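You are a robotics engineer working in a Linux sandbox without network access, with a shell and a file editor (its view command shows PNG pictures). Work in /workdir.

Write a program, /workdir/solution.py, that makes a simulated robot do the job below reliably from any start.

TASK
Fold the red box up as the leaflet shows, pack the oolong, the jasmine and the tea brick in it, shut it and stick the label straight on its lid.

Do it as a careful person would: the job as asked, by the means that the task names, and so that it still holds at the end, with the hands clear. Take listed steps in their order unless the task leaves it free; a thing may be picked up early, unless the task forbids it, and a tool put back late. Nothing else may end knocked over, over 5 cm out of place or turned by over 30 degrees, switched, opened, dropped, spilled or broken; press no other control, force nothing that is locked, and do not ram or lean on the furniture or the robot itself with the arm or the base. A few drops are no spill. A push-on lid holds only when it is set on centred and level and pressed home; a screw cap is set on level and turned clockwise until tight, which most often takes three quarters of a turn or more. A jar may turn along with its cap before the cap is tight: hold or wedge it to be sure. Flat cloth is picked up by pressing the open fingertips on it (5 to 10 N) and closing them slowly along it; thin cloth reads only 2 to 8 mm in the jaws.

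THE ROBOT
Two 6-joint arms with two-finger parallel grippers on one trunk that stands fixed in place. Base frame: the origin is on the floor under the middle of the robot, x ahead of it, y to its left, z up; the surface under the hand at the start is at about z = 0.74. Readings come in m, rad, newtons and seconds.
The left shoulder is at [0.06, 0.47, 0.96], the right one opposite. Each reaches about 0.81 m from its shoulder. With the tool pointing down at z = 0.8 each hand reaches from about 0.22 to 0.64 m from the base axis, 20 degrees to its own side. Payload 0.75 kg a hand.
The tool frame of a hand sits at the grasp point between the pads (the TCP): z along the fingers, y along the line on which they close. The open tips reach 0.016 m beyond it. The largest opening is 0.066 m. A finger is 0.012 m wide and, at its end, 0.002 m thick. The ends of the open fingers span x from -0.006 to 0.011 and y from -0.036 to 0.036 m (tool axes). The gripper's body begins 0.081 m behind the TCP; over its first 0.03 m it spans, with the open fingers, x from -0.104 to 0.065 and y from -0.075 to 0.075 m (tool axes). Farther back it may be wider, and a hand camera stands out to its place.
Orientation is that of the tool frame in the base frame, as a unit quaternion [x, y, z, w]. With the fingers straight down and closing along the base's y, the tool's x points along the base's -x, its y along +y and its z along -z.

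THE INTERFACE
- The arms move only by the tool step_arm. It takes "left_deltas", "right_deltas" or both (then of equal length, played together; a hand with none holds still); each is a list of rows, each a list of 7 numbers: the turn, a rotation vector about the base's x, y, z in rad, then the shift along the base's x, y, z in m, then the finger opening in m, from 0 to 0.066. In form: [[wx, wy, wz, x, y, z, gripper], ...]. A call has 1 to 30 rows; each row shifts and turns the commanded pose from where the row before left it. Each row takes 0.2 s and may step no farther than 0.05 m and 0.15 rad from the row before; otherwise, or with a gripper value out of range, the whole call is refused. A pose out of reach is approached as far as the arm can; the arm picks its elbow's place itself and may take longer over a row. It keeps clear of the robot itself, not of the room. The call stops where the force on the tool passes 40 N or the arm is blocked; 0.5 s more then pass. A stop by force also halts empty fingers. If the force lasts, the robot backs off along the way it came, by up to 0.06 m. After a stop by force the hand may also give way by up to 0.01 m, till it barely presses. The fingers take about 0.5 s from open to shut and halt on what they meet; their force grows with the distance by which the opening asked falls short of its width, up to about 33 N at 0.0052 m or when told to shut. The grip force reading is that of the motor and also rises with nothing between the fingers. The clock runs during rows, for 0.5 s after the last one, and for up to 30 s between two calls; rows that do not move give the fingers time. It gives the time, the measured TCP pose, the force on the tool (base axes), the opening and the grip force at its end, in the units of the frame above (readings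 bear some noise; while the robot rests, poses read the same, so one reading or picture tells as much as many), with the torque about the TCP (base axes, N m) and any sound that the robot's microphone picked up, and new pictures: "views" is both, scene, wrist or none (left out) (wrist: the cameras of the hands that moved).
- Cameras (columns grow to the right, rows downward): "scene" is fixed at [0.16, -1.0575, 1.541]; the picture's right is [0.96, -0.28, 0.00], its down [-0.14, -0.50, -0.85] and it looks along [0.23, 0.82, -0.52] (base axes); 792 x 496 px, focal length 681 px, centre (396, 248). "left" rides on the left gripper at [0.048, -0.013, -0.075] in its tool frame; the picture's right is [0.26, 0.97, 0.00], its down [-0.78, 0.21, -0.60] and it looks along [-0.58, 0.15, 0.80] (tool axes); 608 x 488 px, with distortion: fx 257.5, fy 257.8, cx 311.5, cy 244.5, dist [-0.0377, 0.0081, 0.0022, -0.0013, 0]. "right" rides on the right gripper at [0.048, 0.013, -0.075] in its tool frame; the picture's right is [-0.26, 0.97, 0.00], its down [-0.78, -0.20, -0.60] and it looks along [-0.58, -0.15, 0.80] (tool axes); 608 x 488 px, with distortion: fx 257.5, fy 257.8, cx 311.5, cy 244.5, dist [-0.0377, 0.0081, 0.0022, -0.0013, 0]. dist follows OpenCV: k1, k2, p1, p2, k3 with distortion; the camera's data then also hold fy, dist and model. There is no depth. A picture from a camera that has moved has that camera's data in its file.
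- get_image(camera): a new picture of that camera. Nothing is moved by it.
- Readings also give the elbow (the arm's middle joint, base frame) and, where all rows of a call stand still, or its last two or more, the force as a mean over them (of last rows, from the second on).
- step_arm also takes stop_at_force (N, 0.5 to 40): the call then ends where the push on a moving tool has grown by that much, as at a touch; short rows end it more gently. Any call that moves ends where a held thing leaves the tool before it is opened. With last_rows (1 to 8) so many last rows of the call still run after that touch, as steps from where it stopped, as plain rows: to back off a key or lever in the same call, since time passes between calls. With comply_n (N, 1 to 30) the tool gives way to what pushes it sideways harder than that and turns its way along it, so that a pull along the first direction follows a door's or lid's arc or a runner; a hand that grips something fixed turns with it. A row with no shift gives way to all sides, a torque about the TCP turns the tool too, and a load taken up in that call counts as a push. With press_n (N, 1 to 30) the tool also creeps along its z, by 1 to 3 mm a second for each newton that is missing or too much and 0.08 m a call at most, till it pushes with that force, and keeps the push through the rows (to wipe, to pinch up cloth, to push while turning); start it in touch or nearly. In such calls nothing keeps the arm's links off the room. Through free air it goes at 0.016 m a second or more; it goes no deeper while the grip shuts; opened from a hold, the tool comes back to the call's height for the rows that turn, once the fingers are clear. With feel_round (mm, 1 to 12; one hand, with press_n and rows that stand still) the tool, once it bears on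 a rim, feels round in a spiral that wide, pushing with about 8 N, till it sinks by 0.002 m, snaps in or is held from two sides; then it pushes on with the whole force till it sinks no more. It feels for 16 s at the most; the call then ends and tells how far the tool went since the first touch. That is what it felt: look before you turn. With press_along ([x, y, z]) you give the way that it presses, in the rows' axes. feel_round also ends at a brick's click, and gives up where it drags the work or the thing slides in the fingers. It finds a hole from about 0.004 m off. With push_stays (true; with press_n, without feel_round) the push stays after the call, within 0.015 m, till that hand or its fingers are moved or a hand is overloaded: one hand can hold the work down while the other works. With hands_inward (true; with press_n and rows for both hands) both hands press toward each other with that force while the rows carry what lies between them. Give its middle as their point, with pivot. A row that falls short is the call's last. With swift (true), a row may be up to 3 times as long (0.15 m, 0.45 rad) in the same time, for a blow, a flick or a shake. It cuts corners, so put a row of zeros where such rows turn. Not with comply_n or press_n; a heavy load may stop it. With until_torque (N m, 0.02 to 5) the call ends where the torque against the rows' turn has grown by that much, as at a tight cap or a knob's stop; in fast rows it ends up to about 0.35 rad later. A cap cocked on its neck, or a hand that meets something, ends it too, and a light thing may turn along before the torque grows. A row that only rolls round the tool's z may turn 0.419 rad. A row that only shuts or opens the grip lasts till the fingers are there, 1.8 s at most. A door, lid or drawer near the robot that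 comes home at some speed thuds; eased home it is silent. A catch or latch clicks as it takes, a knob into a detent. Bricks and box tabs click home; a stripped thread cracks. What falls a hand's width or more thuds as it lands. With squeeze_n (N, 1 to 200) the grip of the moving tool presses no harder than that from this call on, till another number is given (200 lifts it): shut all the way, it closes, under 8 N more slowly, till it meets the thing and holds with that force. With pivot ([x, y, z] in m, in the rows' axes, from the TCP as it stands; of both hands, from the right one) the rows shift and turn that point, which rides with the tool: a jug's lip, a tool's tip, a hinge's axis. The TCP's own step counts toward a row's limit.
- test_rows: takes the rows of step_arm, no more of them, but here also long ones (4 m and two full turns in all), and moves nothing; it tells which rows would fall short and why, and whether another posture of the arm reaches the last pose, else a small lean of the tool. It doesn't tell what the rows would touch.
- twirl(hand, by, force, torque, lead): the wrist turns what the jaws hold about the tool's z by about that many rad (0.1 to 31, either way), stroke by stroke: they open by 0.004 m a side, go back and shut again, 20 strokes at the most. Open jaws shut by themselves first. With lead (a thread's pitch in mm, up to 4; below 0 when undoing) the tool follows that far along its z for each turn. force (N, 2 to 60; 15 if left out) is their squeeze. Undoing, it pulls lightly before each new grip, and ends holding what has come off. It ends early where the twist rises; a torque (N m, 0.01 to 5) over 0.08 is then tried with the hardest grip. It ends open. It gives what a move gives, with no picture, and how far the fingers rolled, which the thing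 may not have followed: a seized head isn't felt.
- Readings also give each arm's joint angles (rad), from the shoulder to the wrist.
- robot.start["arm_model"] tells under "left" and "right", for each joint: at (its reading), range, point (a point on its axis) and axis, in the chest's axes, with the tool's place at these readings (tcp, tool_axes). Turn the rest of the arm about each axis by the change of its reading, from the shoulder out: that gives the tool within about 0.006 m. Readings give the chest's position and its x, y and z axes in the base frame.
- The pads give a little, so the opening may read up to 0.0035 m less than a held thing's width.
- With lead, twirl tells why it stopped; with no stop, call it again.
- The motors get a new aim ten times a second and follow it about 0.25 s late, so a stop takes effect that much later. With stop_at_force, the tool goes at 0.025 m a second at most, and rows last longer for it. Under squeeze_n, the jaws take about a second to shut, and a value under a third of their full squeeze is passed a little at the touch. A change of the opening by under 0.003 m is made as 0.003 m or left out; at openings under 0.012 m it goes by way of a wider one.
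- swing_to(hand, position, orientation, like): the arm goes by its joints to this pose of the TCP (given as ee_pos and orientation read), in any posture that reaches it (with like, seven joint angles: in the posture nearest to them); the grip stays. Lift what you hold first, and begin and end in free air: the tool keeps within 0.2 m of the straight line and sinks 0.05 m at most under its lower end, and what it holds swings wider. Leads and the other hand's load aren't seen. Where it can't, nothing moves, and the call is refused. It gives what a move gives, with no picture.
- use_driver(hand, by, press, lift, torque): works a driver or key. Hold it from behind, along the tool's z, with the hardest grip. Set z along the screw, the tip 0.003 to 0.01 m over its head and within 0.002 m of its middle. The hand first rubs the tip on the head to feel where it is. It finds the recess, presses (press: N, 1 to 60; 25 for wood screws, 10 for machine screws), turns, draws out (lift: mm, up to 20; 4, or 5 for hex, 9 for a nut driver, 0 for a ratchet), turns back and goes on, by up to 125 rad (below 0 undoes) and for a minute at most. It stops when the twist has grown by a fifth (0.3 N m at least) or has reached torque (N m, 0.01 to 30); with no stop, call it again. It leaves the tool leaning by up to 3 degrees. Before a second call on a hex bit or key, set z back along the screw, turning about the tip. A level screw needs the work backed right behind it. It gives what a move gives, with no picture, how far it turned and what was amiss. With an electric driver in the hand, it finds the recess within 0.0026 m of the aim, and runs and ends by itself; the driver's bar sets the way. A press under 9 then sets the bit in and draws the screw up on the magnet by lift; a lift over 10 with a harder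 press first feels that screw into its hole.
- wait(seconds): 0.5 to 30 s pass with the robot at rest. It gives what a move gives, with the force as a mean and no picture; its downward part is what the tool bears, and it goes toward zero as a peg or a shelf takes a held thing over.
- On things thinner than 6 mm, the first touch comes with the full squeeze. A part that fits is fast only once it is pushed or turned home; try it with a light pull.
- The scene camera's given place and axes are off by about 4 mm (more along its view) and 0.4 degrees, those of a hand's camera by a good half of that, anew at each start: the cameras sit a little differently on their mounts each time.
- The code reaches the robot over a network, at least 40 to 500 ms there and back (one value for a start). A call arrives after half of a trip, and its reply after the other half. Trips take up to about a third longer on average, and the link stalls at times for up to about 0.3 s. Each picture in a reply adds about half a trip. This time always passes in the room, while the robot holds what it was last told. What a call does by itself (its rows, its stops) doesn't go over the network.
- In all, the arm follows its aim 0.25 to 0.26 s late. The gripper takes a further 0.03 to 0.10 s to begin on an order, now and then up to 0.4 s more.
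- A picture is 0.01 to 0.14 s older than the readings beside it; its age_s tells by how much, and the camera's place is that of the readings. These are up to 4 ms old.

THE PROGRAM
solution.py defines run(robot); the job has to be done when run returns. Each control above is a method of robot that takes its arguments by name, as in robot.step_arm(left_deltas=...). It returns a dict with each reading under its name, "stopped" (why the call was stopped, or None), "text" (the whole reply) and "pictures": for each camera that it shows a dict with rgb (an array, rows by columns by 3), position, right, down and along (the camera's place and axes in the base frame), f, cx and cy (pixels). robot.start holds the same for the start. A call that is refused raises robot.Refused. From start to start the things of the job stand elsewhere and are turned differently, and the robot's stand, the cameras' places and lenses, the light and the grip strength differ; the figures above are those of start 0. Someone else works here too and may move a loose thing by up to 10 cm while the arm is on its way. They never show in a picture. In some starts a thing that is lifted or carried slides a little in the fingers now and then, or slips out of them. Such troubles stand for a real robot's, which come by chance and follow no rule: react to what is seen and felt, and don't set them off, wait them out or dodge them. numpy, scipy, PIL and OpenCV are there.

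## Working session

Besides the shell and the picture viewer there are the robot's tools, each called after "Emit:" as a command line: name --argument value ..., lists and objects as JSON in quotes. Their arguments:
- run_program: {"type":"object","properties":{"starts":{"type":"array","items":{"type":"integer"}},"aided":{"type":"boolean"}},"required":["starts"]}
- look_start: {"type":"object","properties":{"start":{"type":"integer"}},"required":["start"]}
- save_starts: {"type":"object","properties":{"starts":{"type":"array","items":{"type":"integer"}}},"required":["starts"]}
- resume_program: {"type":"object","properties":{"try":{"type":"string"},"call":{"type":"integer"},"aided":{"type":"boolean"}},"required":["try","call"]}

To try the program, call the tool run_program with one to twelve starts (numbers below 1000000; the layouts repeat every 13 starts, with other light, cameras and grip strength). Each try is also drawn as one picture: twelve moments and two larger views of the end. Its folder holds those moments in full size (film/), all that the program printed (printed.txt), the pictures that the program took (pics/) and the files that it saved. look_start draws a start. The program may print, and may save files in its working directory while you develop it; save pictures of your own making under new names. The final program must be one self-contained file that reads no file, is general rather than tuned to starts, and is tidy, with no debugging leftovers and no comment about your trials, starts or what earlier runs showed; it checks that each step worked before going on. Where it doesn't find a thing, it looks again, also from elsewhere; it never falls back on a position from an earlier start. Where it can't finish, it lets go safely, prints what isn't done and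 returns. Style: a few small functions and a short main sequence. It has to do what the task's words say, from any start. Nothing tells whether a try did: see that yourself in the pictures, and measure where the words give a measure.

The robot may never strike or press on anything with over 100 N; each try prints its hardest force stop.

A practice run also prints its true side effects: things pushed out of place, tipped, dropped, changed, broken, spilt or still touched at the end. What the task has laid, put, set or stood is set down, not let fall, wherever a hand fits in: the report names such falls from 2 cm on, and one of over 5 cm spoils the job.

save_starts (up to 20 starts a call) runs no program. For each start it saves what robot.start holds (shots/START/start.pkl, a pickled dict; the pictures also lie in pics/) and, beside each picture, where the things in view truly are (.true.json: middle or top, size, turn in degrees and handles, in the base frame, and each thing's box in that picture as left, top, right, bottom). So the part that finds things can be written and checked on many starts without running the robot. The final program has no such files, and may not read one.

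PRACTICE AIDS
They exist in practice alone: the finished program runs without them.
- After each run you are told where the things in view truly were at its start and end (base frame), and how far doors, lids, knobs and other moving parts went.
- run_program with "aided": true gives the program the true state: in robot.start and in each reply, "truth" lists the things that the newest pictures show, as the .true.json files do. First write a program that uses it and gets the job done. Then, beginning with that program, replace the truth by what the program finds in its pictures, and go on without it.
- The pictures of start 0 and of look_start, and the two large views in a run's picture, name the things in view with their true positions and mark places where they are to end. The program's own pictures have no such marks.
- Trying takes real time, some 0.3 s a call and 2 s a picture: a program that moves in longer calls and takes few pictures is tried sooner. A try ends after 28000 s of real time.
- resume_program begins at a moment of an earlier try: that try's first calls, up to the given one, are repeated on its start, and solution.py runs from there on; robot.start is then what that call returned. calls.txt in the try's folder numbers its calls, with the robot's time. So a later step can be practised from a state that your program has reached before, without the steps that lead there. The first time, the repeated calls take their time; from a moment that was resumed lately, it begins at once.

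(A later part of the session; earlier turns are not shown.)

```bash
cd /workdir; cat room.py dev.py; cat sm.sh lg.sh ed.py
```

```text
# ---------------------------------------------------------------- keeping clear
def grid(lo,hi,step):
    return np.stack(np.meshgrid(*[np.linspace(a,b,int((b-a)/step)+2 if b>a else 1) for a,b in zip(lo,hi)],indexing='ij'),-1).reshape(-1,len(lo))
def _sheet(poly):
    P=np.array(poly,np.float32); inner=[p for p in grid(P.min(0),P.max(0),16) if cv2.pointPolygonTest(P,tuple(map(float,p)),True)>4]
    return np.vstack([_corners(poly,8.),np.reshape(inner,(-1,2))/1000])
SHEETS={n:_sheet(p[3]) for n,p in PANELS.items()}
CUBE=grid((-1,-1,-1),(1,1,1),3)
def hand_parts(side,width):
    """Middles and half sizes of the blocks that enclose a hand, in its tool axes; the fingers come last."""
    h=width*500
    B=[(-22,22,-75,75,-105,-81),(-28,28,-32,32,-215,-105),(-104,-22,-22,22,-135,-84),(22,65,-13*side-14,-13*side+14,-98,-70)]
    for x0,x1,t,z0,z1 in ((-20,20,34,-81,-55),(-16,17,26,-55,-30),(-12,15,17,-30,-9),(-7,12,10,-9,6),(-3,10,4,6,16)):
        B+=[(x0,x1,h,h+t,z0,z1),(x0,x1,-h-t,-h,z0,z1)]
    B=np.reshape(B,(-1,3,2))/1000
    return B.mean(2),np.ptp(B,axis=2)/2
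def hand_points(a,q,width):
    p,R=a.tool(q); mid,half=hand_parts(a.side,width)
    return p+np.vstack([m+grid(-h,h,.022) for m,h in zip(mid,half)])@R.T
def box_points(g,ang,skip=()):
    Rb,tb=g.box()
    P=[SHEETS[n]@R[:,:2].T+t for n,(R,t) in panel_poses(ang).items() if n not in skip and (R[2,2]<.999 or t[2]>.002)]
    return np.vstack([np.zeros((0,3)),*P])@Rb.T+tb
def gaps(a,q,width,points):
    """How far each block of the hand stays from the points, the table and the robot's own platform."""
    p,R=a.tool(q); mid,half=hand_parts(a.side,width)
    L=(points-p)@R; L=L[(np.abs(L+[.02,0,.1])<[.15,.14,.18]).all(1)]
    C=p+(mid[:,None]+half[:,None]*CUBE)@R.T
    d=np.minimum(C[...,2]-TABLE,np.maximum(C[...,0]-.17,C[...,2]-.84)).min(1)
    if len(L): d=np.minimum(d,np.linalg.norm(np.maximum(np.abs(L[:,None]-mid)-half,0),axis=2).min(0))
    return np.minimum(d,.06)
def obstacles(g,a):
    b=g.other(a)
    return np.vstack([box_points(g,g.ang),hand_points(b,b.q,b.width),*g.fixed.values()])
def flipped(q): return np.r_[q[:3],wrap(q[3]+np.pi),-q[4],wrap(q[5]+np.pi)]
def turns_over(qa,qb): return qa[4]*qb[4]<0 or (min(abs(qa[4]),abs(qb[4]))<.25 and abs(qa[3]-qb[3])>.5)
def waypoints(a,goal):
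    """Postures by way of which a hand may get from where it is to goal."""
    nodes=[a.aim,goal]
    for q in (a.aim,goal):
        p,R=a.tip(q); home=unit(homeward(a,p))
        nodes+=[a.solve(p+d,R,q) for d in (UP*.05,UP*.12,-R[:,2]*.07,(-.03,0,.04),UP*.08+home*.08,UP*.16+home*.12)]
    nodes+=[np.array([q0,-.1,1.5,0,q4,0]) for q0 in (.4,.8) for q4 in (1.2,.5,-.5)]
    nodes+=[np.r_[.6,-.1,1.4,q[3:]] for q in (a.aim,goal)]
    return [q for q in nodes if q is not None]
def shortest(cost,free):
    """The cheapest chain from node 0 to node 1 all of whose steps are free, or None."""
    known=set()
    while True:
        length,before=dijkstra(np.where(np.isfinite(cost),cost,0),indices=0,return_predecessors=True)
        if np.isinf(length[1]): return None
        chain=[1]
        while chain[0]: chain.insert(0,before[chain[0]])
        for step in zip(chain,chain[1:]):
            if step not in known and not free(*step): cost[step]=np.inf; break
            known.add(step)
        else: return chain
def route(g,a,goal,width):
    """The shortest chain of joint moves to goal, by way of raised poses, that keeps clear of everything."""
    points=obstacles(g,a); width=max(width,a.grip)
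    def gap(q):
        d=gaps(a,q,width,points).min(); p=a.tip(q)[0]
        return min(d,p[2]-TABLE-.03,np.linalg.norm(points-p,axis=1).min()-a.load) if a.load else d
    nodes=np.array(waypoints(a,goal)); room=[gap(q) for q in nodes]
    def free(i,j):
        qa,qb=nodes[i],nodes[j]; n=int(np.abs(qb-qa)@[30,30,20,10,12,6])+2
        want=margin+.018*turns_over(qa,qb)
        return all(gap(qa+(qb-qa)*k/n)>min(want,room[i]+growth*k,room[j]+growth*(n-k))-.004 for k in range(1,n))
    for margin,growth in ((.022,.002),(.014,.001),(.008,0)):
        cost=np.abs(nodes[:,None]-nodes)@[3,3,2,1,1,.5]+.3
        cost[:,[k>1 and d<margin for k,d in enumerate(room)]]=np.inf
        if chain:=shortest(cost,free): return nodes[chain[1:]]
    raise Failed(f'the {a.name} hand finds no free way')
def travel(g,a,pose,then=()):
    """Through free air to a pose, in a posture from which the hand can go on to the poses in then."""
    goal=a.posture([pose,*then]); width=a.grip if pose[2] is None else pose[2]; way=[]
    def run():
        if way: g.move({a:[(*a.tip(q),width,np.zeros(3),q) for q in way]},step=.045,turn=.14,joint=True)
        way.clear()
    for q in route(g,a,goal,width):
        if a.adrift or turns_over(way[-1] if way else a.aim,q): run(); a.swing(q)
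        else: way.append(q)
    if not way and abs(a.grip-width)>.002: way.append(goal)
    run()
    if np.linalg.norm(a.error())>.01: a.swing(goal)
def ease(qs):
    """Degrees that the joints keep from their limits, a straight elbow and a straight wrist."""
    d=np.degrees(qs)
    return min(d[:,2].min()-40,np.abs(d[:,4]).min()-10,(np.degrees(HI)-d)[:,[1,2,4]].min()*1.5,(d-np.degrees(LO))[:,4].min()*1.5,172-np.abs(d[:,[3,5]]).max())
def merit(a,poses,points,width):
    """The least margin, in mm or degrees, with which the hand can go through the poses."""
    options=a.postures(poses)
    if not options: return -50.
    qs=max(options,key=ease); d=np.array([gaps(a,q,width,points) for q in qs])*1000
    return min(ease(qs),d[:,:4].min()-4,d[:,4:-4].min()+8,d[:,-4:].min()+14)
# ================================================================ development hooks
import traceback,sys
NAMES={'front wall':'front','back wall':'back','lid':'lid','tuck flap':'tuck'}
for _w,_k in (('left','L'),('right','R')):
    NAMES.update({f'{_w} front ear':'fear'+_k,f'{_w} back ear':'bear'+_k,f'{_w} outer wall':'outer'+_k,f'{_w} wall top':'top'+_k,f'{_w} inner wall':'inner'+_k,f'{_w} lid wing':'wing'+_k})
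def true_angles(T): return {NAMES[t['name'][8:]]:t['now'] for t in T or [] if 'now' in t}
def true_box(T):
    b=[t for t in T or [] if t['name']=='red box']
    return np.array([*b[0]['centre'][:2],np.radians(b[0]['yaw'])]) if b else None
def overlay(g,view):
    im=view.rgb[...,::-1].copy(); Rb,tb=g.box(); view.p,view.R=g.camera(view,g.x); Q=(model_points(g.ang)[0]@Rb.T+tb-view.p)@view.R
    for p,z in zip(view.pix(Q),Q[:,2]):
        if z>0.01 and np.abs(p).max()<5000: cv2.circle(im,tuple(np.round(p).astype(int).tolist()),0,(255,255,0),-1)
    return im
class Counter:
    def __init__(s,robot): s._r=robot; s.n=0; s.start=robot.start; s.Refused=robot.Refused; s.seen={}; s.last=None
    def truth(s,age=3): return [t for n,t in s.seen.values() if n>s.n-age]
    def __getattr__(s,k):
        f=getattr(s._r,k)
        def call(**a):
            s.n+=1; r=f(**a); s.last=r
            if k=='get_image': s.seen.update({t['name']:(s.n,t) for t in r.get('truth') or []})
            if r.get('stopped'): log('STOPPED',r['stopped'][:110])
            for l in r['text'].split('\n'):
                if 'heard' in l: log('SOUND',l)
            return r
        return call
G=[None]; LOUD=[0]
def log(*a):
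    print(G[0].robot.n if G[0] else '',*a,file=open('log.txt','a'))
    if any(k in str(a[0]) for k in ('FAILED','GAVE','DONE')): print(G[0].robot.n,' '.join(map(str,a))[:150])
def ints(x): return '('+' '.join(f'{v:.0f}' for v in x)+')'
def boxerr(g,T):
    t=true_box(T)
    if t is None: return ''
    e=g.x[36:]-t; tilt=[x['tilt'] for x in T if x['name']=='red box'][0]
    return 'box'+ints([*t[:2]*1000,np.degrees(t[2])])+' err'+ints([*e[:2]*1000,np.degrees(wrap(e[2]))])+(f' tilt{tilt}' if tilt>1 else '')
def hands(g): return ' '.join(f'{a.name[0]}{ints(g.local(a.tip()[0]))}e{ints(a.error()@g.box()[0]*1000)}w{a.width*1000:.1f}' for a in g.arms if a.tip()[0][2]<0.89)
def mark(g,tag,*arms):
    for a in arms: cv2.imwrite(f'm{g.robot.n:04d}{a.name[0]}_{tag.replace(" ","")}.jpg',g.look(a).rgb[...,::-1])
    T=g.robot.truth(len(arms)); A=true_angles(T); lab=[t for t in T if t['name']=='label' and tag.startswith('label')]
    log(' *',tag,*[f'{k}={x:.0f}' for k,x in sorted(A.items()) if abs(x)>2 and abs(x-90)>2.5],boxerr(g,T),hands(g),*[ints([*g.local(np.array(t['centre'])),t['yaw'],t['tilt']]) for t in lab])
def hook(name,after=None,before=None,where=None):
    where=globals() if where is None else where; old=where[name]
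    def new(*a,**k):
        if before: before(*a,**k)
        try: r=old(*a,**k)
        except Failed as e:
            if not getattr(e,'told',0): log('FAILED in',name,':',e,hands(G[0])); e.told=1
            raise
        if after: after(r,*a,**k)
        return r
    where[name]=new
def _fit(score,g,views,**free):
    T=g.robot.truth(len(views)); A=true_angles(T)
    log(f'  fit {score:.2f}',*[f'{k}={g.ang.get(k,0):.0f}/{A.get(k,np.nan):.0f}' for k in free],boxerr(g,T),*[f'!{k}={g.ang.get(k,0):.0f}/{x:.0f}' for k,x in A.items() if k not in free and abs(x-g.ang.get(k,0))>9])
    cv2.imwrite(f'o{g.robot.n:04d}.jpg',np.hstack([overlay(g,v) for v in views]))
def _see(r,g,*arms,**free):
    T=g.robot.truth(len(arms)); A=true_angles(T); t=true_box(T)
    bad=t is not None and (np.abs((g.x[36:38]-t[:2])-getattr(g,'off',0)).max()>.004 or abs(wrap(g.x[38]-t[2]))>.04)
    if bad or r<.7 or any(abs(g.ang.get(k,0)-A[k])>7 for k in free if k in A): log(f'  see {r:.2f}',*[a.name[0] for a in arms],*[f'{k}={g.ang.get(k,0):.0f}/{A.get(k,np.nan):.0f}' for k in free],boxerr(g,T))
def _off(score,g,views,**free):
    t=true_box(g.robot.truth(len(views)))
    if t is not None: g.off=g.x[36:38]-t[:2]
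def _again(r,g,name,views,reach):
    t=g.robot.seen.get(name); x=g.things[name]
    log('  look',name,r if r is None else round(r*1000),ints([*x[:2]*1000,np.degrees(x[2])]),t and ints([*(x[:2]-t[1]['centre'][:2])*1000,t[1]['centre'][2]*1000,t[1]['yaw'],t[1]['tilt']]))
hook('fit',_off); hook('fit',_fit); hook('see',_see); hook('look_again',_again)
hook('survey',lambda r,g:log('goal',ints([*g.goal[:2]*1000]),'edge',round(g.edge,3),*[n[0]+ints([*x[:2]*1000,np.degrees(x[2])]) for n,x in g.things.items()]))
hook('label_error',lambda r,g,v,z,p:log('  label error',None if r is None else r,round(z)))
hook('choose_grasp',lambda r,g,name,to,*k:log(' grasp',name,ints(to[:2]*1000),round(r[0]),ints([*np.degrees(r[1][:2]),r[1][2]])))
hook('slide_blank',before=lambda g,a,b:log(' slide',*[ints([*s[:2]*1000,np.degrees(s[2])]) for s in (a,b)]))
for _n in 'lever_up lift_wall turn_wall fold_ear_pair centre_box raise_side fork_side latch_side push_flaps crease_lid tuck_in take_label fetch seek back_off'.split():
    hook(_n,before=lambda g,*a,_n=_n:log(' >',_n,*[getattr(x,'name',x) for x in a if isinstance(x,(Arm,int,str))]))
for _n in 'pinch travel fold_side carry see'.split(): hook(_n)
_move=Rig.move
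def _loud(s,paths,*a,**k):
    try: _move(s,paths,*a,**k)
    except Failed as e:
        if not getattr(e,'told',0): log('FAILED in move from',sys._getframe(2).f_code.co_name,':',str(e)[:90],hands(s)); e.told=1
        raise
    if LOUD[0]: log('    ',*[f"{a.name[0]} F{ints(a.force@s.box()[0])} g{s.robot.last[a.name+'_finger_force']}" for a in paths],hands(s))
Rig.move=_loud
def ckpt(g,name,step=0):
    d=dict(n=g.robot.n,step=step,rig={k:v for k,v in g.__dict__.items() if k not in('robot','reply','left','right','arms')},arms=[{k:v for k,v in a.__dict__.items() if k!='rig'} for a in g.arms])
    d['rig']['fixed']={k:v.astype(np.float16 if k=='leaflet' else np.float32) for k,v in g.fixed.items()}
    import zlib; open(f'ck_{name}.pkl','wb').write(zlib.compress(pickle.dumps(d)))
def begin(robot):
    g=G[0]=Rig.__new__(Rig); robot=Counter(robot)
    if not RESUME: g.__init__(robot); return g,0
    import zlib,base64; d=pickle.loads(zlib.decompress(base64.b64decode(RESUME))); g.clicked=False; g.locked=d['step']>5; g.filled=d['step']>6; g.__dict__.update(d['rig']); g.robot=robot; g.reply=robot.start; robot.n=d['n']
    g.fixed={k:v.astype(float) for k,v in g.fixed.items()}; g.left,g.right=g.arms=tuple(Arm.__new__(Arm) for _ in range(2))
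    for a,s in zip(g.arms,d['arms']): a.__dict__.update(s); a.rig=g
    return g,d['step']
def steps(g,first,last=99):
    try:
        for k,(what,step) in enumerate(STEPS):
            if first<=k<last: log('STEP',k,what); ckpt(g,k,k); globals()[step.__name__](g)
        ckpt(g,'end',last); log('DONE')
    except Exception as e:
        log('GAVE UP',repr(e)[:200],[f'{f.name}:{f.lineno}' for f in traceback.extract_tb(e.__traceback__) if f.name not in('new','steps','<lambda>')][-4:])
    for a in (*g.arms,None): cv2.imwrite(f'z{a.name[0] if a else "s"}.jpg',overlay(g,g.look(a)))
    T=g.robot.truth(3); log('END',*[f'{k}={x:.0f}' for k,x in sorted(true_angles(T).items())],boxerr(g,T))
    t=true_box(T)
    if t is not None: log('END',*[x['name'][:5]+ints([*turned(x['centre'][:2]-t[:2],-t[2])*1000,x['centre'][2]*1000-740,(x['yaw']-np.degrees(t[2])+180)%360-180,x['tilt']]) for _,x in g.robot.seen.values() if x['name'] in SIZE])
LAST=99
def run(robot): steps(*begin(robot),LAST)
SNAP=[0]
def snap(g,tag):
    v=g.look(); cv2.imwrite(f's{g.robot.n:04d}_{tag}.jpg',v.rgb[60:400,180:620,::-1]); T=g.robot.truth(1); A=true_angles(T)
    log(' #',tag,*[f'{k}={x:.0f}' for k,x in sorted(A.items()) if abs(x)>2 and k[:3] in('out','top','inn','fro','bac','lid')],boxerr(g,T),hands(g))
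_move2=Rig.move
def _snapping(s,*a,**k):
    _move2(s,*a,**k)
    if SNAP[0]: snap(s,sys._getframe(1).f_code.co_name)
Rig.move=_snapping
def trial(f):
    def run(robot):
        g,k=begin(robot)
        try: f(g,*g.arms)
        except Exception as e: log('GAVE UP',repr(e)[:150],[f'{f.name}:{f.lineno}' for f in traceback.extract_tb(e.__traceback__) if f.name not in('new','<lambda>','_loud','_snapping')][-3:])
        steps(g,99)
    return run
DUMP=[0]
def _dump(kind):
    def f(g,*arms,**free):
        if DUMP[0]: g._dump=dict(kind=kind,x=g.x.copy(),P=g.P.copy(),ang=dict(g.ang),free=free); g._views=[]
    return f
_look=Rig.look
def _keep(s,arm=None,pic=None):
    if getattr(s,'_dump',None) is not None and pic is None:
        pic=s.robot.get_image(camera=arm.name if arm else 'scene')['pictures'][arm.name if arm else 'scene']
        s._views.append(dict(name=arm and arm.name,q=arm and arm.q.copy(),width=arm and arm.width,pic={**pic,'rgb':cv2.imencode('.jpg',np.asarray(pic['rgb']),[1,97])[1]}))
    return _look(s,arm,pic)
Rig.look=_keep
def _save(r,g,*a,**k):
    d=g.__dict__.pop('_dump',None)
    if d: T=g.robot.truth(len(g._views)); pickle.dump({**d,'views':g._views,'box':true_box(T),'true':true_angles(T),'other':[(b.q.copy(),b.width) for b in g.arms]},open(f'd{g.robot.n:04d}.pkl','wb'))
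    g.__dict__.pop('_views',None)
hook('see',_save,_dump('see')); hook('locate',_save,_dump('locate'))
# sm.sh run : short summary of each start
for d in runs/$1_*; do echo "== $d"; grep -h 'FAILED\|GAVE\|DONE\|END\|STOPPED\|thud\|crack' $d/log.txt | sed 's/ [bf]ear[LR]=[0-9]*//g; s/stopped in row//; s/the force on the tool passed its limit//; s/(the reading[^)]*)\?//' | grep -v 'left the tool' | cut -c1-${2:-170}; grep -o '> [a-z_]*' $d/log.txt | sort | uniq -c | awk '{printf "%s%s ",$3,$1}'; echo; done
# lg.sh run [from-pattern]
sed -n "/${2:-.}/,\$p" runs/$1*/log.txt | grep -v '> raise_side\|raised' | sed 's/ back=[0-9]*//; s/ front=[0-9]*//; s/ [bf]ear[LR]=[0-9]*//g; s/ lid=[-0-9]\b//; s/ tuck=[-0-9]\b//; s/\/nan//g' | cut -c1-${3:-170}
def sub(f,a,b,n=1):
    s=open(f).read(); assert s.count(a)>=1,(f,a); assert n==0 or s.count(a)==n,(f,a,s.count(a)); open(f,'w').write(s.replace(a,b))
def put(f,name,new):
    """Replace a top-level function (up to the next top-level statement)."""
    import re
    s=open(f).read(); i=s.index('def '+name+'('); m=re.search(r'\n(?=\S)',s[i:]); j=i+m.end() if m else len(s)
    open(f,'w').write(s[:i]+new.lstrip('\n')+s[j:])
```

```bash
cd /workdir; cat vis.py find.py
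```

```text
# ---------------------------------------------------------------- the blank
CARD=0.0026
def _mirror(poly): return [(-u,v) for u,v in poly][::-1]
def _sym(half): return half+_mirror(half)
def _flip(poly): return [(u,-v) for u,v in poly][::-1]
_EAR=[(90,54.5),(135,54.5),(138.5,58),(138.5,85),(114,100),(90,101)]
_SIDE={'outer':('base',93.3,[(93.3,-52.7),(144.3,-52.7),(144.3,52.7),(93.3,52.7)]),
       'top':('outer',144.3,[(144.3,-49.7),(151,-49.5),(151,49.5),(144.3,49.7)]),
       'inner':('top',151,[(151,-49.5),(201,-46.5),(201,46.5),(151,49.5)]),
       'bear':('back',90,_EAR),'fear':('front',90,_flip(_EAR)),
       'wing':('lid',82.5,[(82.5,105),(94,109.5),(108,121.5),(118,135),(126,150),(126,184),(82.5,198)])}
PANELS={'base':(None,None,None,_sym([(93.3,-51.5),(93.3,51.5)])),
        'front':('base',(0,-51.5),(-1,0,0),_sym([(0,-92),(7.8,-95.2),(11,-103),(90,-103),(90,-51.5)])),
        'back':('base',(0,51.5),(1,0,0),_sym([(90,51.5),(90,102.1)])),
        'lid':('back',(0,102.1),(1,0,0),_sym([(82.5,102.1),(82.5,202)])),
        'tuck':('lid',(0,202),(1,0,0),_sym([(78.5,202),(78.5,229.5),(76,239),(69,246.5),(58.5,249.5)]))}
for _n,(_p,_u,_poly) in _SIDE.items():
    for _s,_k in ((1,'R'),(-1,'L')):
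        PANELS[_n+_k]=(_p+_k if _p in _SIDE else _p,(_s*_u,0),(0,-_s,0),_poly if _s>0 else _mirror(_poly))
def panel_poses(ang):
    T={}
    for n,(par,piv,axis,_) in PANELS.items():
        if par is None: T[n]=(np.eye(3),np.zeros(3)); continue
        Rp,tp=T[par]; a=np.radians(ang.get(n,0.)); R=rx(a*axis[0]) if axis[0] else ry(a*axis[1]); c=np.array([*piv,0])/1000
        T[n]=(Rp@R,tp+Rp@(c-R@c))
    return T
def _samples(step=4.):
    S=[]
    for k,(n,(_,_,_,poly)) in enumerate(PANELS.items()):
        P=np.array(poly,float)
        for a,b in zip(P,np.roll(P,-1,0)):
            L=np.linalg.norm(b-a)
            if L<3: continue
            m=max(1,int(L/step)); t=(b-a)/L
            for f in (np.arange(m)+.5)/m: S.append([k,*((a+f*(b-a))/1000),*t])
    return np.array(S)
SAMPLES=_samples(); SK=SAMPLES[:,0].astype(int)
def model_points(ang):
    T=panel_poses(ang); Rs=np.array([T[n][0] for n in PANELS])[SK]; ts=np.array([T[n][1] for n in PANELS])[SK]
    return ts+np.einsum('nij,nj->ni',Rs[:,:,:2],SAMPLES[:,1:3]),np.einsum('nij,nj->ni',Rs[:,:,:2],SAMPLES[:,3:5]),Rs[:,:,2]
class View:
    def __init__(s,pic):
        s.rgb=np.asarray(pic['rgb']); s.p=np.array(pic['position'],float)
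        U,_,Vt=np.linalg.svd(np.array([pic['right'],pic['down'],pic['along']]).T); s.R=U@Vt
        s.f=np.array([pic['f'],pic.get('fy',pic['f'])]); s.c=np.array([pic['cx'],pic['cy']])-0.5; s.dist=pic.get('dist',[0]*5)
        s.h,s.w=s.rgb.shape[:2]
        im=cv2.GaussianBlur(s.rgb.astype(np.float32),(0,0),0.8); s.im=im
        r,g,b=np.moveaxis(im+6,2,0)
        s.redness=np.log(r/g)-0.35*np.log(g/b)
        s.bright=im.max(2); s.lit=((s.bright>42)|((s.bright>20)&(s.redness>0.65))).astype(np.uint8); s.hidden=np.zeros((s.h,s.w),np.uint8)
    def hull(s,points):
        mask=np.zeros((s.h,s.w),np.uint8)
        return cv2.fillConvexPoly(mask,cv2.convexHull(np.clip(s.project(points),-1e4,1e4).astype(np.int32)),1)
    def classify(s,contents):
        """Mark what is red with 1 and what is plainly not the box or in it with -1, at a quarter of the size."""
        kind=np.where(s.redness>0.43,1.,np.where((s.bright>70)&(contents==0),-1.,0.))*s.lit*(s.hidden==0)
        s.kind=cv2.resize(kind.astype(np.float32),(s.w//4,s.h//4),interpolation=cv2.INTER_AREA)
    def pix(s,Q):
        z=np.maximum(Q[...,2],0.005); x=Q[...,0]/z; y=Q[...,1]/z; k1,k2,p1,p2,_=s.dist
        r=np.minimum(x*x+y*y,4.); g=1+k1*r+k2*r*r
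        cx,cy=np.clip(x,-2,2),np.clip(y,-2,2)
        return np.stack([x*g+2*p1*cx*cy+p2*(r+2*cx*cx),y*g+p1*(r+2*cy*cy)+2*p2*cx*cy],-1)*s.f+s.c
    def project(s,P): return s.pix((np.asarray(P)-s.p)@s.R)
    def rays(s,px):
        px=np.asarray(px,float).reshape(-1,2); t=(px-s.c)/s.f; x=t.copy()
        for _ in range(6): x+=t-(s.pix(np.c_[x,np.ones(len(x))])-s.c)/s.f
        return np.c_[x,np.ones(len(x))]@s.R.T
    def on_plane(s,px,z):
        d=s.rays(px); return s.p+d*((z-s.p[2])/d[:,2])[:,None]
def sample(img,px):
    return cv2.remap(img,px[...,0].astype(np.float32),px[...,1].astype(np.float32),cv2.INTER_LINEAR,borderMode=cv2.BORDER_REPLICATE)
def silhouette(view,Q,N):
    m=np.zeros((view.h,view.w),np.uint8)
    for side in (-1,0,1):
        q=Q+side*N*CARD/2; px=np.clip(view.pix(q)*8,-1e5,1e5).astype(np.int32)
        for k in range(len(PANELS)):
            a=px[(SK==k)&(q[:,2]>0.01)]
            if len(a)>2: cv2.fillPoly(m,[a],1,shift=3)
    return m
def edge_matches(view,A,o,ang,reach):
    P,T,N=model_points(ang); Q,T,N=P@A.T+o,T@A.T,N@A.T
    px=view.pix(Q); t=view.pix(Q+T*1e-3)-px; t/=np.linalg.norm(t,axis=1)[:,None]+1e-9
    n=np.c_[t[:,1],-t[:,0]]
    n*=-np.sign(((view.pix(Q+np.cross(N,T)*1e-3)-px)*n).sum(1))[:,None]
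    side=np.sign(((view.pix(Q+N*1e-3)-px)*n).sum(1))
    px=view.pix(Q+side[:,None]*N*CARD/2)
    i=np.flatnonzero((Q[:,2]>0.02)&(px>3).all(1)&(px<[view.w-4,view.h-4]).all(1))
    if len(i): i=i[sample(silhouette(view,Q,N).astype(np.float32),px[i,None]+n[i,None]*np.array([2.2,3.5,5.])[:,None]).max(1)<0.3]
    if len(i)==0: return i,side[i],n[i],px[i]
    d=np.arange(-reach-4,reach+4.1,1.); line=px[i,None]+n[i,None]*d[:,None]
    red=sample(view.redness,line)
    lit=(sample(view.lit,line)>0)&(sample(view.hidden,line)==0)&(line>0).all(2)&(line<[view.w-1,view.h-1]).all(2)
    a,b=red[:,:-8],red[:,8:]; slope=np.maximum(red[:,3:-5]-red[:,5:-3],0)
    good=(np.maximum(a,red[:,2:-6])>0.5)&(np.minimum(b,red[:,6:-2])<0.36)&(a>0.36)&lit[:,:-8]&lit[:,8:]
    score=np.where(good,slope/(1+(d[4:-4]/reach)**2),0)
    j=score.argmax(1); found=score.max(1)>0.04
    w=np.where(np.abs(np.arange(score.shape[1])-j[:,None])<=2,slope**2,0)+1e-12
    off=(w*d[4:-4]).sum(1)/w.sum(1)
    i,off=i[found],off[found]
    return i,side[i],n[i],px[i]+n[i]*off[:,None]
def fit_box(view,A0,o0,S,ang,free):
    """Box pose in the camera's axes and the free fold angles, from the red outline."""
    names=list(free); x=np.zeros(6+len(names)); prior=np.zeros((len(x),len(x)))
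    prior[:6,:6]=np.linalg.inv(S); prior[6:,6:]=np.diag([free[n]**-2. for n in names]); eps=np.r_[[1e-5]*6,[1e-3]*len(names)]
    def state(x):
        D=expm(x[:3])
        return D@A0,D@o0+x[3:6],{**ang,**{n:ang.get(n,0)+x[6+k] for k,n in enumerate(names)}}
    for reach in (36,28,20,14,10,7,5,4,3):
        i,side,n,tgt=edge_matches(view,*state(x),reach)
        if len(i)<12: return None
        def res(x):
            A,o,a=state(x); P,_,N=model_points(a)
            return ((view.pix((P[i]+side[:,None]*N[i]*CARD/2)@A.T+o)-tgt)*n).sum(1)
        r0=res(x); J=np.stack([(res(x+d)-r0)/e for e,d in zip(eps,np.diag(eps))],1); dx=np.zeros(len(x))
        for it in range(5):
            c=max(0.8,reach/(2+it)); w=1/(1+((r0+J@dx)/c)**2)**2/(c*c*8)
            H=J.T@(J*w[:,None])+prior; dx=-np.linalg.solve(H,J.T@(w*r0)+prior@x)
        x=x+dx; r=r0+J@dx
    A,o,a=state(x); cov=np.linalg.inv(H)
    return dict(A=A,o=o,ang=a,n=int((np.abs(r)<1.5).sum()),rms=float(np.sqrt(np.mean(np.minimum(r*r,4)))),cov=cov,x=x,sd={n:cov[6+k,6+k]**.5 for k,n in enumerate(names)})
def _corners(poly,step=20.):
    P=np.array(poly,float)
    return np.vstack([np.linspace(a,b,int(np.linalg.norm(b-a)/step)+1,endpoint=False) for a,b in zip(P,np.roll(P,-1,0))])/1000
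CORNERS={n:_corners(p[3]) for n,p in PANELS.items()}
def cover(view,A,o,poses):
    """The box as this view would show it, at a quarter of the picture's size."""
    m=np.zeros(view.kind.shape,np.uint8)
    Q=np.vstack([CORNERS[n]@R[:,:2].T+t for n,(R,t) in poses.items()])@A.T+o
    px=np.clip((view.pix(Q)-1.5)*2,-1e5,1e5).astype(np.int32); k=0
    for C in CORNERS.values():
        a=px[k:k+len(C)][Q[k:k+len(C),2]>0.01]; k+=len(C)
        if len(a)>2: cv2.fillPoly(m,[a],1,shift=3)
    return m
# ---------------------------------------------------------------- finding things
SIZE={'oolong':(.046,.046,.036),'jasmine':(.046,.046,.036),'tea brick':(.076,.032,.022),'label':(.074,.046,.075)}
CELL=.005
def plan_grid(middle,half,cell):
    return np.stack(np.meshgrid(*[m+cell*np.arange(-round(h/cell),round(h/cell)+1) for m,h in zip(middle,half)],indexing='ij'),-1)
PLAN=plan_grid((.5,0),(.4,.7),CELL)
def plan_view(view,image,plan=PLAN,height=0.):
    """The image as it lies on a level over the table, seen from above, and where the view shows that level."""
    Q=(np.dstack([plan,np.full(plan.shape[:2],TABLE+height)])-view.p)@view.R; px=view.pix(Q)
    shown=(Q[...,2]>.04)&(px>2).all(2)&(px<[view.w-3,view.h-3]).all(2)&(sample(view.hidden,px)==0)
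    return sample(image,px)*shown,shown.astype(np.float32)
def mosaic(views,shade,plan=PLAN,height=0.):
    """The mean of a shade over the views that show each place; steep views count most."""
    total,weight=0,1e-4
    for v in views:
        image,shown=plan_view(v,v.shades[shade],plan,height); rise=v.p[2]-TABLE-height
        steep=(rise**2/(rise**2+((plan-v.p[:2])**2).sum(2))).astype(np.float32)**2
        total,weight=total+image*steep,weight+shown*steep
    return total/weight,weight
def ramp(x,lo,hi): return np.clip((x-lo)/(hi-lo),0,1).astype(np.float32)
def shade(view):
    """How far each pixel is red, green, yellow, pale or wooden, judged against the wood in the same picture."""
    light=np.log(view.im+6); r,g,b=np.moveaxis(light,2,0); lit=view.bright>42
    wooden=lit&(view.redness<.33)&(r>b+.1)&(r>g+.02)&(view.hidden==0)
    r,g,b=np.moveaxis(light-np.median(light[wooden] if wooden.any() else light[0],0),2,0)
    view.shades={'red':ramp(view.redness,.3,.5)*lit,'green':ramp(g-r,.2,.36)*ramp(g-b,-.3,-.15),'yellow':ramp(g-b,.2,.42)*ramp(g-r,.3,.2)*ramp(g-r,-.3,-.15),
                 'pale':ramp(b,.35,.62),'wood':ramp(np.abs(g-r),.12,.06)*ramp(np.abs(g-b),.2,.12)*ramp(np.abs(b),.7,.5)}
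    view.shades['oolong']=np.maximum(view.shades['green'],.5*view.shades['pale'])
    view.shades['jasmine']=np.maximum(view.shades['yellow'],.5*view.shades['pale'])
def stamp(outlines,cell,n):
    """Outlines drawn into a square of cells around their origin."""
    m=np.zeros((2*n+1,2*n+1),np.uint8)
    for C in outlines: cv2.fillPoly(m,[np.round((C/cell+n)[:,::-1]*8).astype(np.int32)],255,shift=3)
    return m.astype(np.float32)/255
def slide(image,kernel): return cv2.filter2D(image,-1,kernel/kernel.sum(),borderType=cv2.BORDER_CONSTANT)
def turned(points,yaw): return np.asarray(points)@rz(yaw)[:2,:2].T
def oblong(u0,u1,half): return np.array([(u0,-half),(u1,-half),(u1,half),(u0,half)])
def best_of(scores,plan):
    """The highest score with its place and turn, from a picture of scores for each turn."""
    yaw=max(scores,key=lambda k:scores[k].max())
    return scores[yaw].max(),np.r_[plan.reshape(-1,2)[scores[yaw].argmax()],yaw]
def spot_blank(views):
    red,weight=mosaic(views,'red'); votes=(2*red-1)*np.minimum(weight*5,1)
    return best_of({yaw:slide(votes,stamp([turned(C,yaw) for C in CORNERS.values()],CELL,55)) for yaw in np.radians(range(-180,180,5))},PLAN)
def spot(views,name,plan,allowed=1.,yaws=range(0,180,10)):
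    """Where the top of a thing stands out most from what lies around it."""
    l,w,h=SIZE[name]; cell=plan[1,0,0]-plan[0,0,0]; n=int(.06/cell); rim=.008
    image,weight=mosaic(views,name if l==w else 'pale',plan,h); shown=np.minimum(weight*8,1)
    def contrast(top,inner,outer):
        inside=stamp([top],cell,n); ring=stamp([outer],cell,n)-stamp([inner],cell,n)
        return slide(image*shown,inside)-slide(image*shown,ring)/(slide(shown,ring)+.05)
    if l==w:
        disc=np.array([cs(a) for a in range(0,360,15)])*l/2; middle=plan.mean((0,1))
        smear=np.mean([(v.p[:2]-middle)*h/(v.p[2]-TABLE) for v in views],0) if len(views)<3 else np.zeros(2)
        def outline(disc): return cv2.convexHull(np.vstack([disc,disc+smear]).astype(np.float32))[:,0]
        return best_of({0.:contrast(disc,outline(disc),outline(disc*(1+2*rim/l)))*allowed},plan)
    red=mosaic(views,'red',plan,h)[0]*shown; scores={}; end=l/2-.008*(name=='tea brick')
    for yaw in np.radians(yaws):
        top=turned(oblong(-end,end,w/2),yaw)
        scores[yaw]=contrast(top,top,turned(oblong(-end-rim,end+rim,w/2+rim),yaw))*allowed
        if end<l/2: scores[yaw]*=.75+.25*slide(red,stamp([turned(oblong(k*end,k*l/2,w/2),yaw) for k in (1,-1)],cell,n))
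    return best_of(scores,plan)
def spot_closely(views,name,place,reach=.02):
    """The same on a fine grid around a place."""
    if reach>.02: place=spot(views,name,plan_grid(place[:2],(reach+.05,)*2,.003))[1]
    plan=plan_grid(place[:2],(.07,.07),.001)
    return spot(views,name,plan,np.abs(plan-place[:2]).max(2)<.02,np.degrees(place[2])+np.arange(-12,13,1.5))
def map_table(views):
    """The table's near edge, its free top and the foot of the leaflet."""
    wood,red,pale=(mosaic(views,name)[0] for name in ('wood','red','pale')); y=PLAN[0,:,1]
    edge=PLAN[np.argmax(np.median(np.maximum(wood,red)[:,np.abs(y)<.4],1)>.5),0,0]
    sheet=cv2.morphologyEx(((pale>.55)&(PLAN[...,0]>edge+.2)&(np.abs(y)<.4)).astype(np.uint8),cv2.MORPH_OPEN,np.ones((1,9)))
    count,parts,stats,_=cv2.connectedComponentsWithStats(sheet); foot=np.zeros((0,2))
    if count>1:
        sheet=parts==1+stats[1:,cv2.CC_STAT_AREA].argmax(); columns=np.flatnonzero(sheet.any(0))
        foot=PLAN[sheet.argmax(0)[columns],columns]
    top=cv2.morphologyEx((np.maximum(wood,red)>.5).astype(np.uint8),cv2.MORPH_CLOSE,np.ones((17,17)))
    return edge,(top>0)&(PLAN[...,0]>edge)&(np.abs(y)<.62),foot
```

```bash
cd /workdir; sh lg.sh 091_start37 'STEP 5' 200 | head -60; sed -n '515,535p' runs/091_start37/calls.txt | cut -c1-220
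```

```text
386 STEP 5 rolling the side walls in
386  > centre_box
388   see 0.82 l/78 box(366 33 -94) err(3 -0 0)
403  > fork_side right
410  * fork innerR=99 topR=13 box(363 40 -95) err(4 -3 0) l(-70 50 88)e(-5 -2 0)w1.6 r(85 -4 44)e(-1 3 5)w45.2
412  > latch_side right
420  * bent innerR=136 topR=20 box(366 40 -97) err(4 -3 3) l(61 -14 16)e(-3 4 2)w5.6 r(86 -12 48)e(-2 -1 1)w44.0
422  * poke innerR=132 topR=29 box(367 39 -98) err(3 -2 4) l(66 -14 17)e(-1 4 2)w4.8 r(86 -13 48)e(-2 -1 0)w44.0
424  * poke innerR=130 topR=36 box(367 38 -98) err(3 -1 4) l(70 -15 17)e(-0 3 1)w4.8 r(87 -12 49)e(-1 -1 1)w44.0
426  * poke innerR=128 topR=40 box(367 37 -99) err(3 0 5) l(71 -17 16)e(-2 1 -1)w4.8 r(87 -12 49)e(-1 -1 1)w44.0
428  * poke innerR=126 topR=46 box(368 37 -99) err(2 0 5) l(74 -16 15)e(-2 2 -2)w4.8 r(87 -12 48)e(-1 -1 0)w44.0
430  * poke innerR=124 topR=51 box(370 35 -100) err(0 2 6) l(76 -16 16)e(-3 2 -2)w4.8 r(87 -12 48)e(-1 -1 0)w44.0
432  * poke innerR=122 topR=56 box(371 35 -100) err(-1 2 6) l(79 -15 16)e(-3 3 -2)w4.8 r(88 -13 48)e(-0 -2 0)w44.4
434  * down innerR=119 topR=60 box(369 36 -100) err(1 1 6) l(79 -17 13)e(-3 1 -5)w4.4 r(86 -12 39)e(-1 -1 3)w46.0
436  * down innerR=119 topR=61 box(369 36 -100) err(1 1 6) l(79 -17 13)e(-3 1 -5)w4.4 r(86 -12 39)e(-1 -1 2)w46.4
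437 SOUND heard: click
438  * down innerR=100 topR=80 box(369 35 -100) err(1 2 6) tilt3 l(80 -18 12)e(-2 0 -6)w4.4 r(88 -13 36)e(0 -1 -0)w46.4
440  * down innerR=86 topR=94 box(367 34 -100) err(3 3 6) tilt4 l(81 -18 13)e(-1 0 -5)w4.8 r(89 -13 34)e(1 -2 -2)w47.2
443  * back innerR=86 topR=93 box(363 41 -100) err(7 -4 6) l(56 -20 15)e(0 -2 -2)w5.6 r(85 -12 40)e(-3 -1 4)w43.6
451   fit 0.90 outerR=83/89 topR=69/93 innerR=75/86 box(364 41 -100) err(5 -1 -1)
455   fit 0.91 outerR=87/89 topR=93/93 innerR=86/86 box(364 41 -100) err(5 0 -1)
455  > centre_box
463  * rim  l(-55 -53 37)e(0 -1 -0)w2.4
469   fit 0.90 box(364 34 -94) err(6 -1 -0)
488  > fork_side left
495  * fork innerL=95 innerR=87 topL=19 topR=93 box(364 29 -93) err(7 1 -0) l(-91 -1 42)e(-4 6 3)w44.8 r(65 48 90)e(1 -1 2)w2.0
497  > latch_side left
501   see 0.91 r box(366 23 -90) err(5 4 -2)
505  * bent innerL=137 innerR=87 topL=19 box(367 23 -90) err(4 4 -2) l(-87 -7 48)e(3 -2 2)w43.2 r(-62 -16 14)e(2 2 -1)w4.8
507  * poke innerL=134 innerR=87 topL=25 box(367 24 -90) err(4 3 -2) l(-89 -7 48)e(2 -2 1)w43.2 r(-67 -16 17)e(-0 2 2)w4.4
509  * poke innerL=132 innerR=87 topL=30 box(368 25 -90) err(3 2 -2) l(-89 -7 48)e(2 -2 2)w43.2 r(-70 -17 17)e(0 1 1)w4.4
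511  * poke innerL=131 innerR=87 topL=35 box(368 26 -90) err(3 1 -2) l(-90 -6 48)e(0 -1 1)w43.2 r(-72 -17 16)e(1 1 -1)w4.4
513  * poke innerL=128 innerR=87 topL=40 box(368 26 -90) err(3 1 -2) l(-90 -6 48)e(0 -1 1)w43.2 r(-74 -17 15)e(2 1 -3)w4.4
515  * poke innerL=127 innerR=87 topL=45 box(368 26 -90) err(3 1 -2) l(-90 -6 48)e(-0 -0 1)w43.2 r(-76 -17 15)e(3 1 -3)w4.0
517  * poke innerL=124 innerR=87 topL=51 box(368 27 -90) err(3 -0 -2) l(-91 -6 48)e(-0 -1 2)w43.2 r(-79 -17 15)e(3 1 -3)w4.0
519  * down innerL=121 innerR=87 topL=57 box(366 27 -90) err(5 -0 -2) l(-90 -6 40)e(0 -0 4)w44.8 r(-80 -20 13)e(2 -2 -6)w4.4
521  * down innerL=111 innerR=87 topL=69 box(366 27 -90) err(5 -0 -2) l(-91 -6 38)e(-0 -0 2)w45.6 r(-81 -19 14)e(1 -1 -4)w4.4
522 SOUND heard: click
523  * down innerL=99 innerR=87 topL=82 box(366 27 -90) err(5 -0 -2) l(-92 -6 36)e(-1 -0 -0)w45.6 r(-82 -20 14)e(-0 -2 -4)w4.4
525  * down innerL=85 innerR=87 topL=96 box(365 28 -90) err(6 -1 -2) l(-92 -7 34)e(-2 -1 -2)w47.2 r(-82 -20 15)e(-0 -2 -4)w4.4
528  * back innerL=86 innerR=87 topL=94 box(363 0 -92) err(8 27 -0) l(-87 -7 41)e(4 -1 5)w44.0 r(-56 -19 15)e(-0 -1 -2)w5.2
536   fit 0.67 outerL=75/90 topL=70/33 innerL=75/9 box(432 -202 -9) err(-48 -56 36) tilt112
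536 FAILED in travel : the left hand cannot make the move from [ 318. -359.  870.] 
536 GAVE UP Failed('the left hand cannot make the move from [ 318. -359.  870.]') ['insist:964', 'side_latched:1124', 'travel:467', 'posture:109']
539 END innerL=9 outerL=90 topL=33 topR=92 wingL=-1 wingR=47 box(432 -202 -9) err(-48 -56 36) tilt112
539 END oolon(-216 634 18 28 0) jasmi(17 588 18 156 0) tea b(-78 654 11 -50 0) label(175 -125 75 -42 0)
515 929.0 s get_image
516 930.2 s step_arm
517 930.4 s get_image
518 932.2 s step_arm
519 932.5 s get_image
520 933.7 s step_arm
521 933.9 s get_image
522 935.1 s step_arm
523 935.3 s get_image
524 937.1 s step_arm
525 937.3 s get_image
526 939.3 s step_arm
527 941.0 s step_arm
528 941.2 s get_image
529 943.9 s step_arm
530 945.8 s step_arm
531 952.5 s step_arm
532 954.6 s step_arm
533 958.0 s step_arm
534 961.6 s swing_to
535 961.8 s get_image
```

```bash
cd /workdir; ls runs/091_start37/m05*; python3 - <<'E'
import cv2,numpy as np
fs=['m0523r_down','m0525r_down','m0528r_back']
ims=[cv2.imread(f'runs/091_start37/{f}.jpg') for f in fs]+[cv2.imread('runs/091_start37/m0443l_back.jpg')]
ims=[cv2.resize(i[150:330,200:420],None,fx=2,fy=2,interpolation=cv2.INTER_CUBIC) for i in ims]
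cv2.imwrite('v/a.png',np.vstack([np.hstack(ims[:2]),np.hstack(ims[2:])]))
E
tail -20 runs/091_start37/printed.txt | cut -c1-200
```

```text
runs/091_start37/m0504r_bent.jpg
runs/091_start37/m0506r_poke.jpg
runs/091_start37/m0508r_poke.jpg
runs/091_start37/m0510r_poke.jpg
runs/091_start37/m0512r_poke.jpg
runs/091_start37/m0514r_poke.jpg
runs/091_start37/m0516r_poke.jpg
runs/091_start37/m0518r_down.jpg
runs/091_start37/m0520r_down.jpg
runs/091_start37/m0522r_down.jpg
runs/091_start37/m0524r_down.jpg
runs/091_start37/m0527r_back.jpg
536 FAILED in travel : the left hand cannot make the move from [ 318. -359.  870.] 
536 GAVE UP Failed('the left hand cannot make the move from [ 318. -359.  870.]') ['insist:964', 'side_latched:1124', 'travel:467', 'posture:109'][ WARN:0@0.011] global loadsave.cpp:275 findDecoder imread_('runs/091_start37/m0523r_down.jpg'): can't open/read file: check file path/integrity
[ WARN:0@0.011] global loadsave.cpp:275 findDecoder imread_('runs/091_start37/m0525r_down.jpg'): can't open/read file: check file path/integrity
[ WARN:0@0.011] global loadsave.cpp:275 findDecoder imread_('runs/091_start37/m0528r_back.jpg'): can't open/read file: check file path/integrity
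[ WARN:0@0.011] global loadsave.cpp:275 findDecoder imread_('runs/091_start37/m0443l_back.jpg'): can't open/read file: check file path/integrity
Traceback (most recent call last):
  File "<stdin>", line 4, in <module>
TypeError: 'NoneType' object is not subscriptable
```

View /workdir/v/a.png

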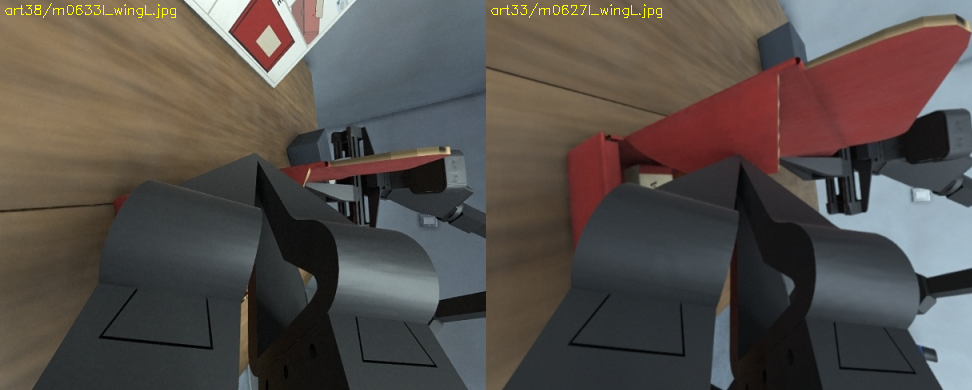

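```bash
cd /workdir; python3 - <<'E'
import cv2,numpy as np
fs=['m0522r_down','m0524r_down','m0527r_back','m0442l_back']
ims=[cv2.imread(f'runs/091_start37/{f}.jpg') for f in fs]
ims=[cv2.resize(i[140:300,210:410],None,fx=2.4,fy=2.4,interpolation=cv2.INTER_CUBIC) for i in ims]
cv2.imwrite('v/a.png',np.vstack([np.hstack(ims[:2]),np.hstack(ims[2:])]))
E
```

```text
(no output)
```

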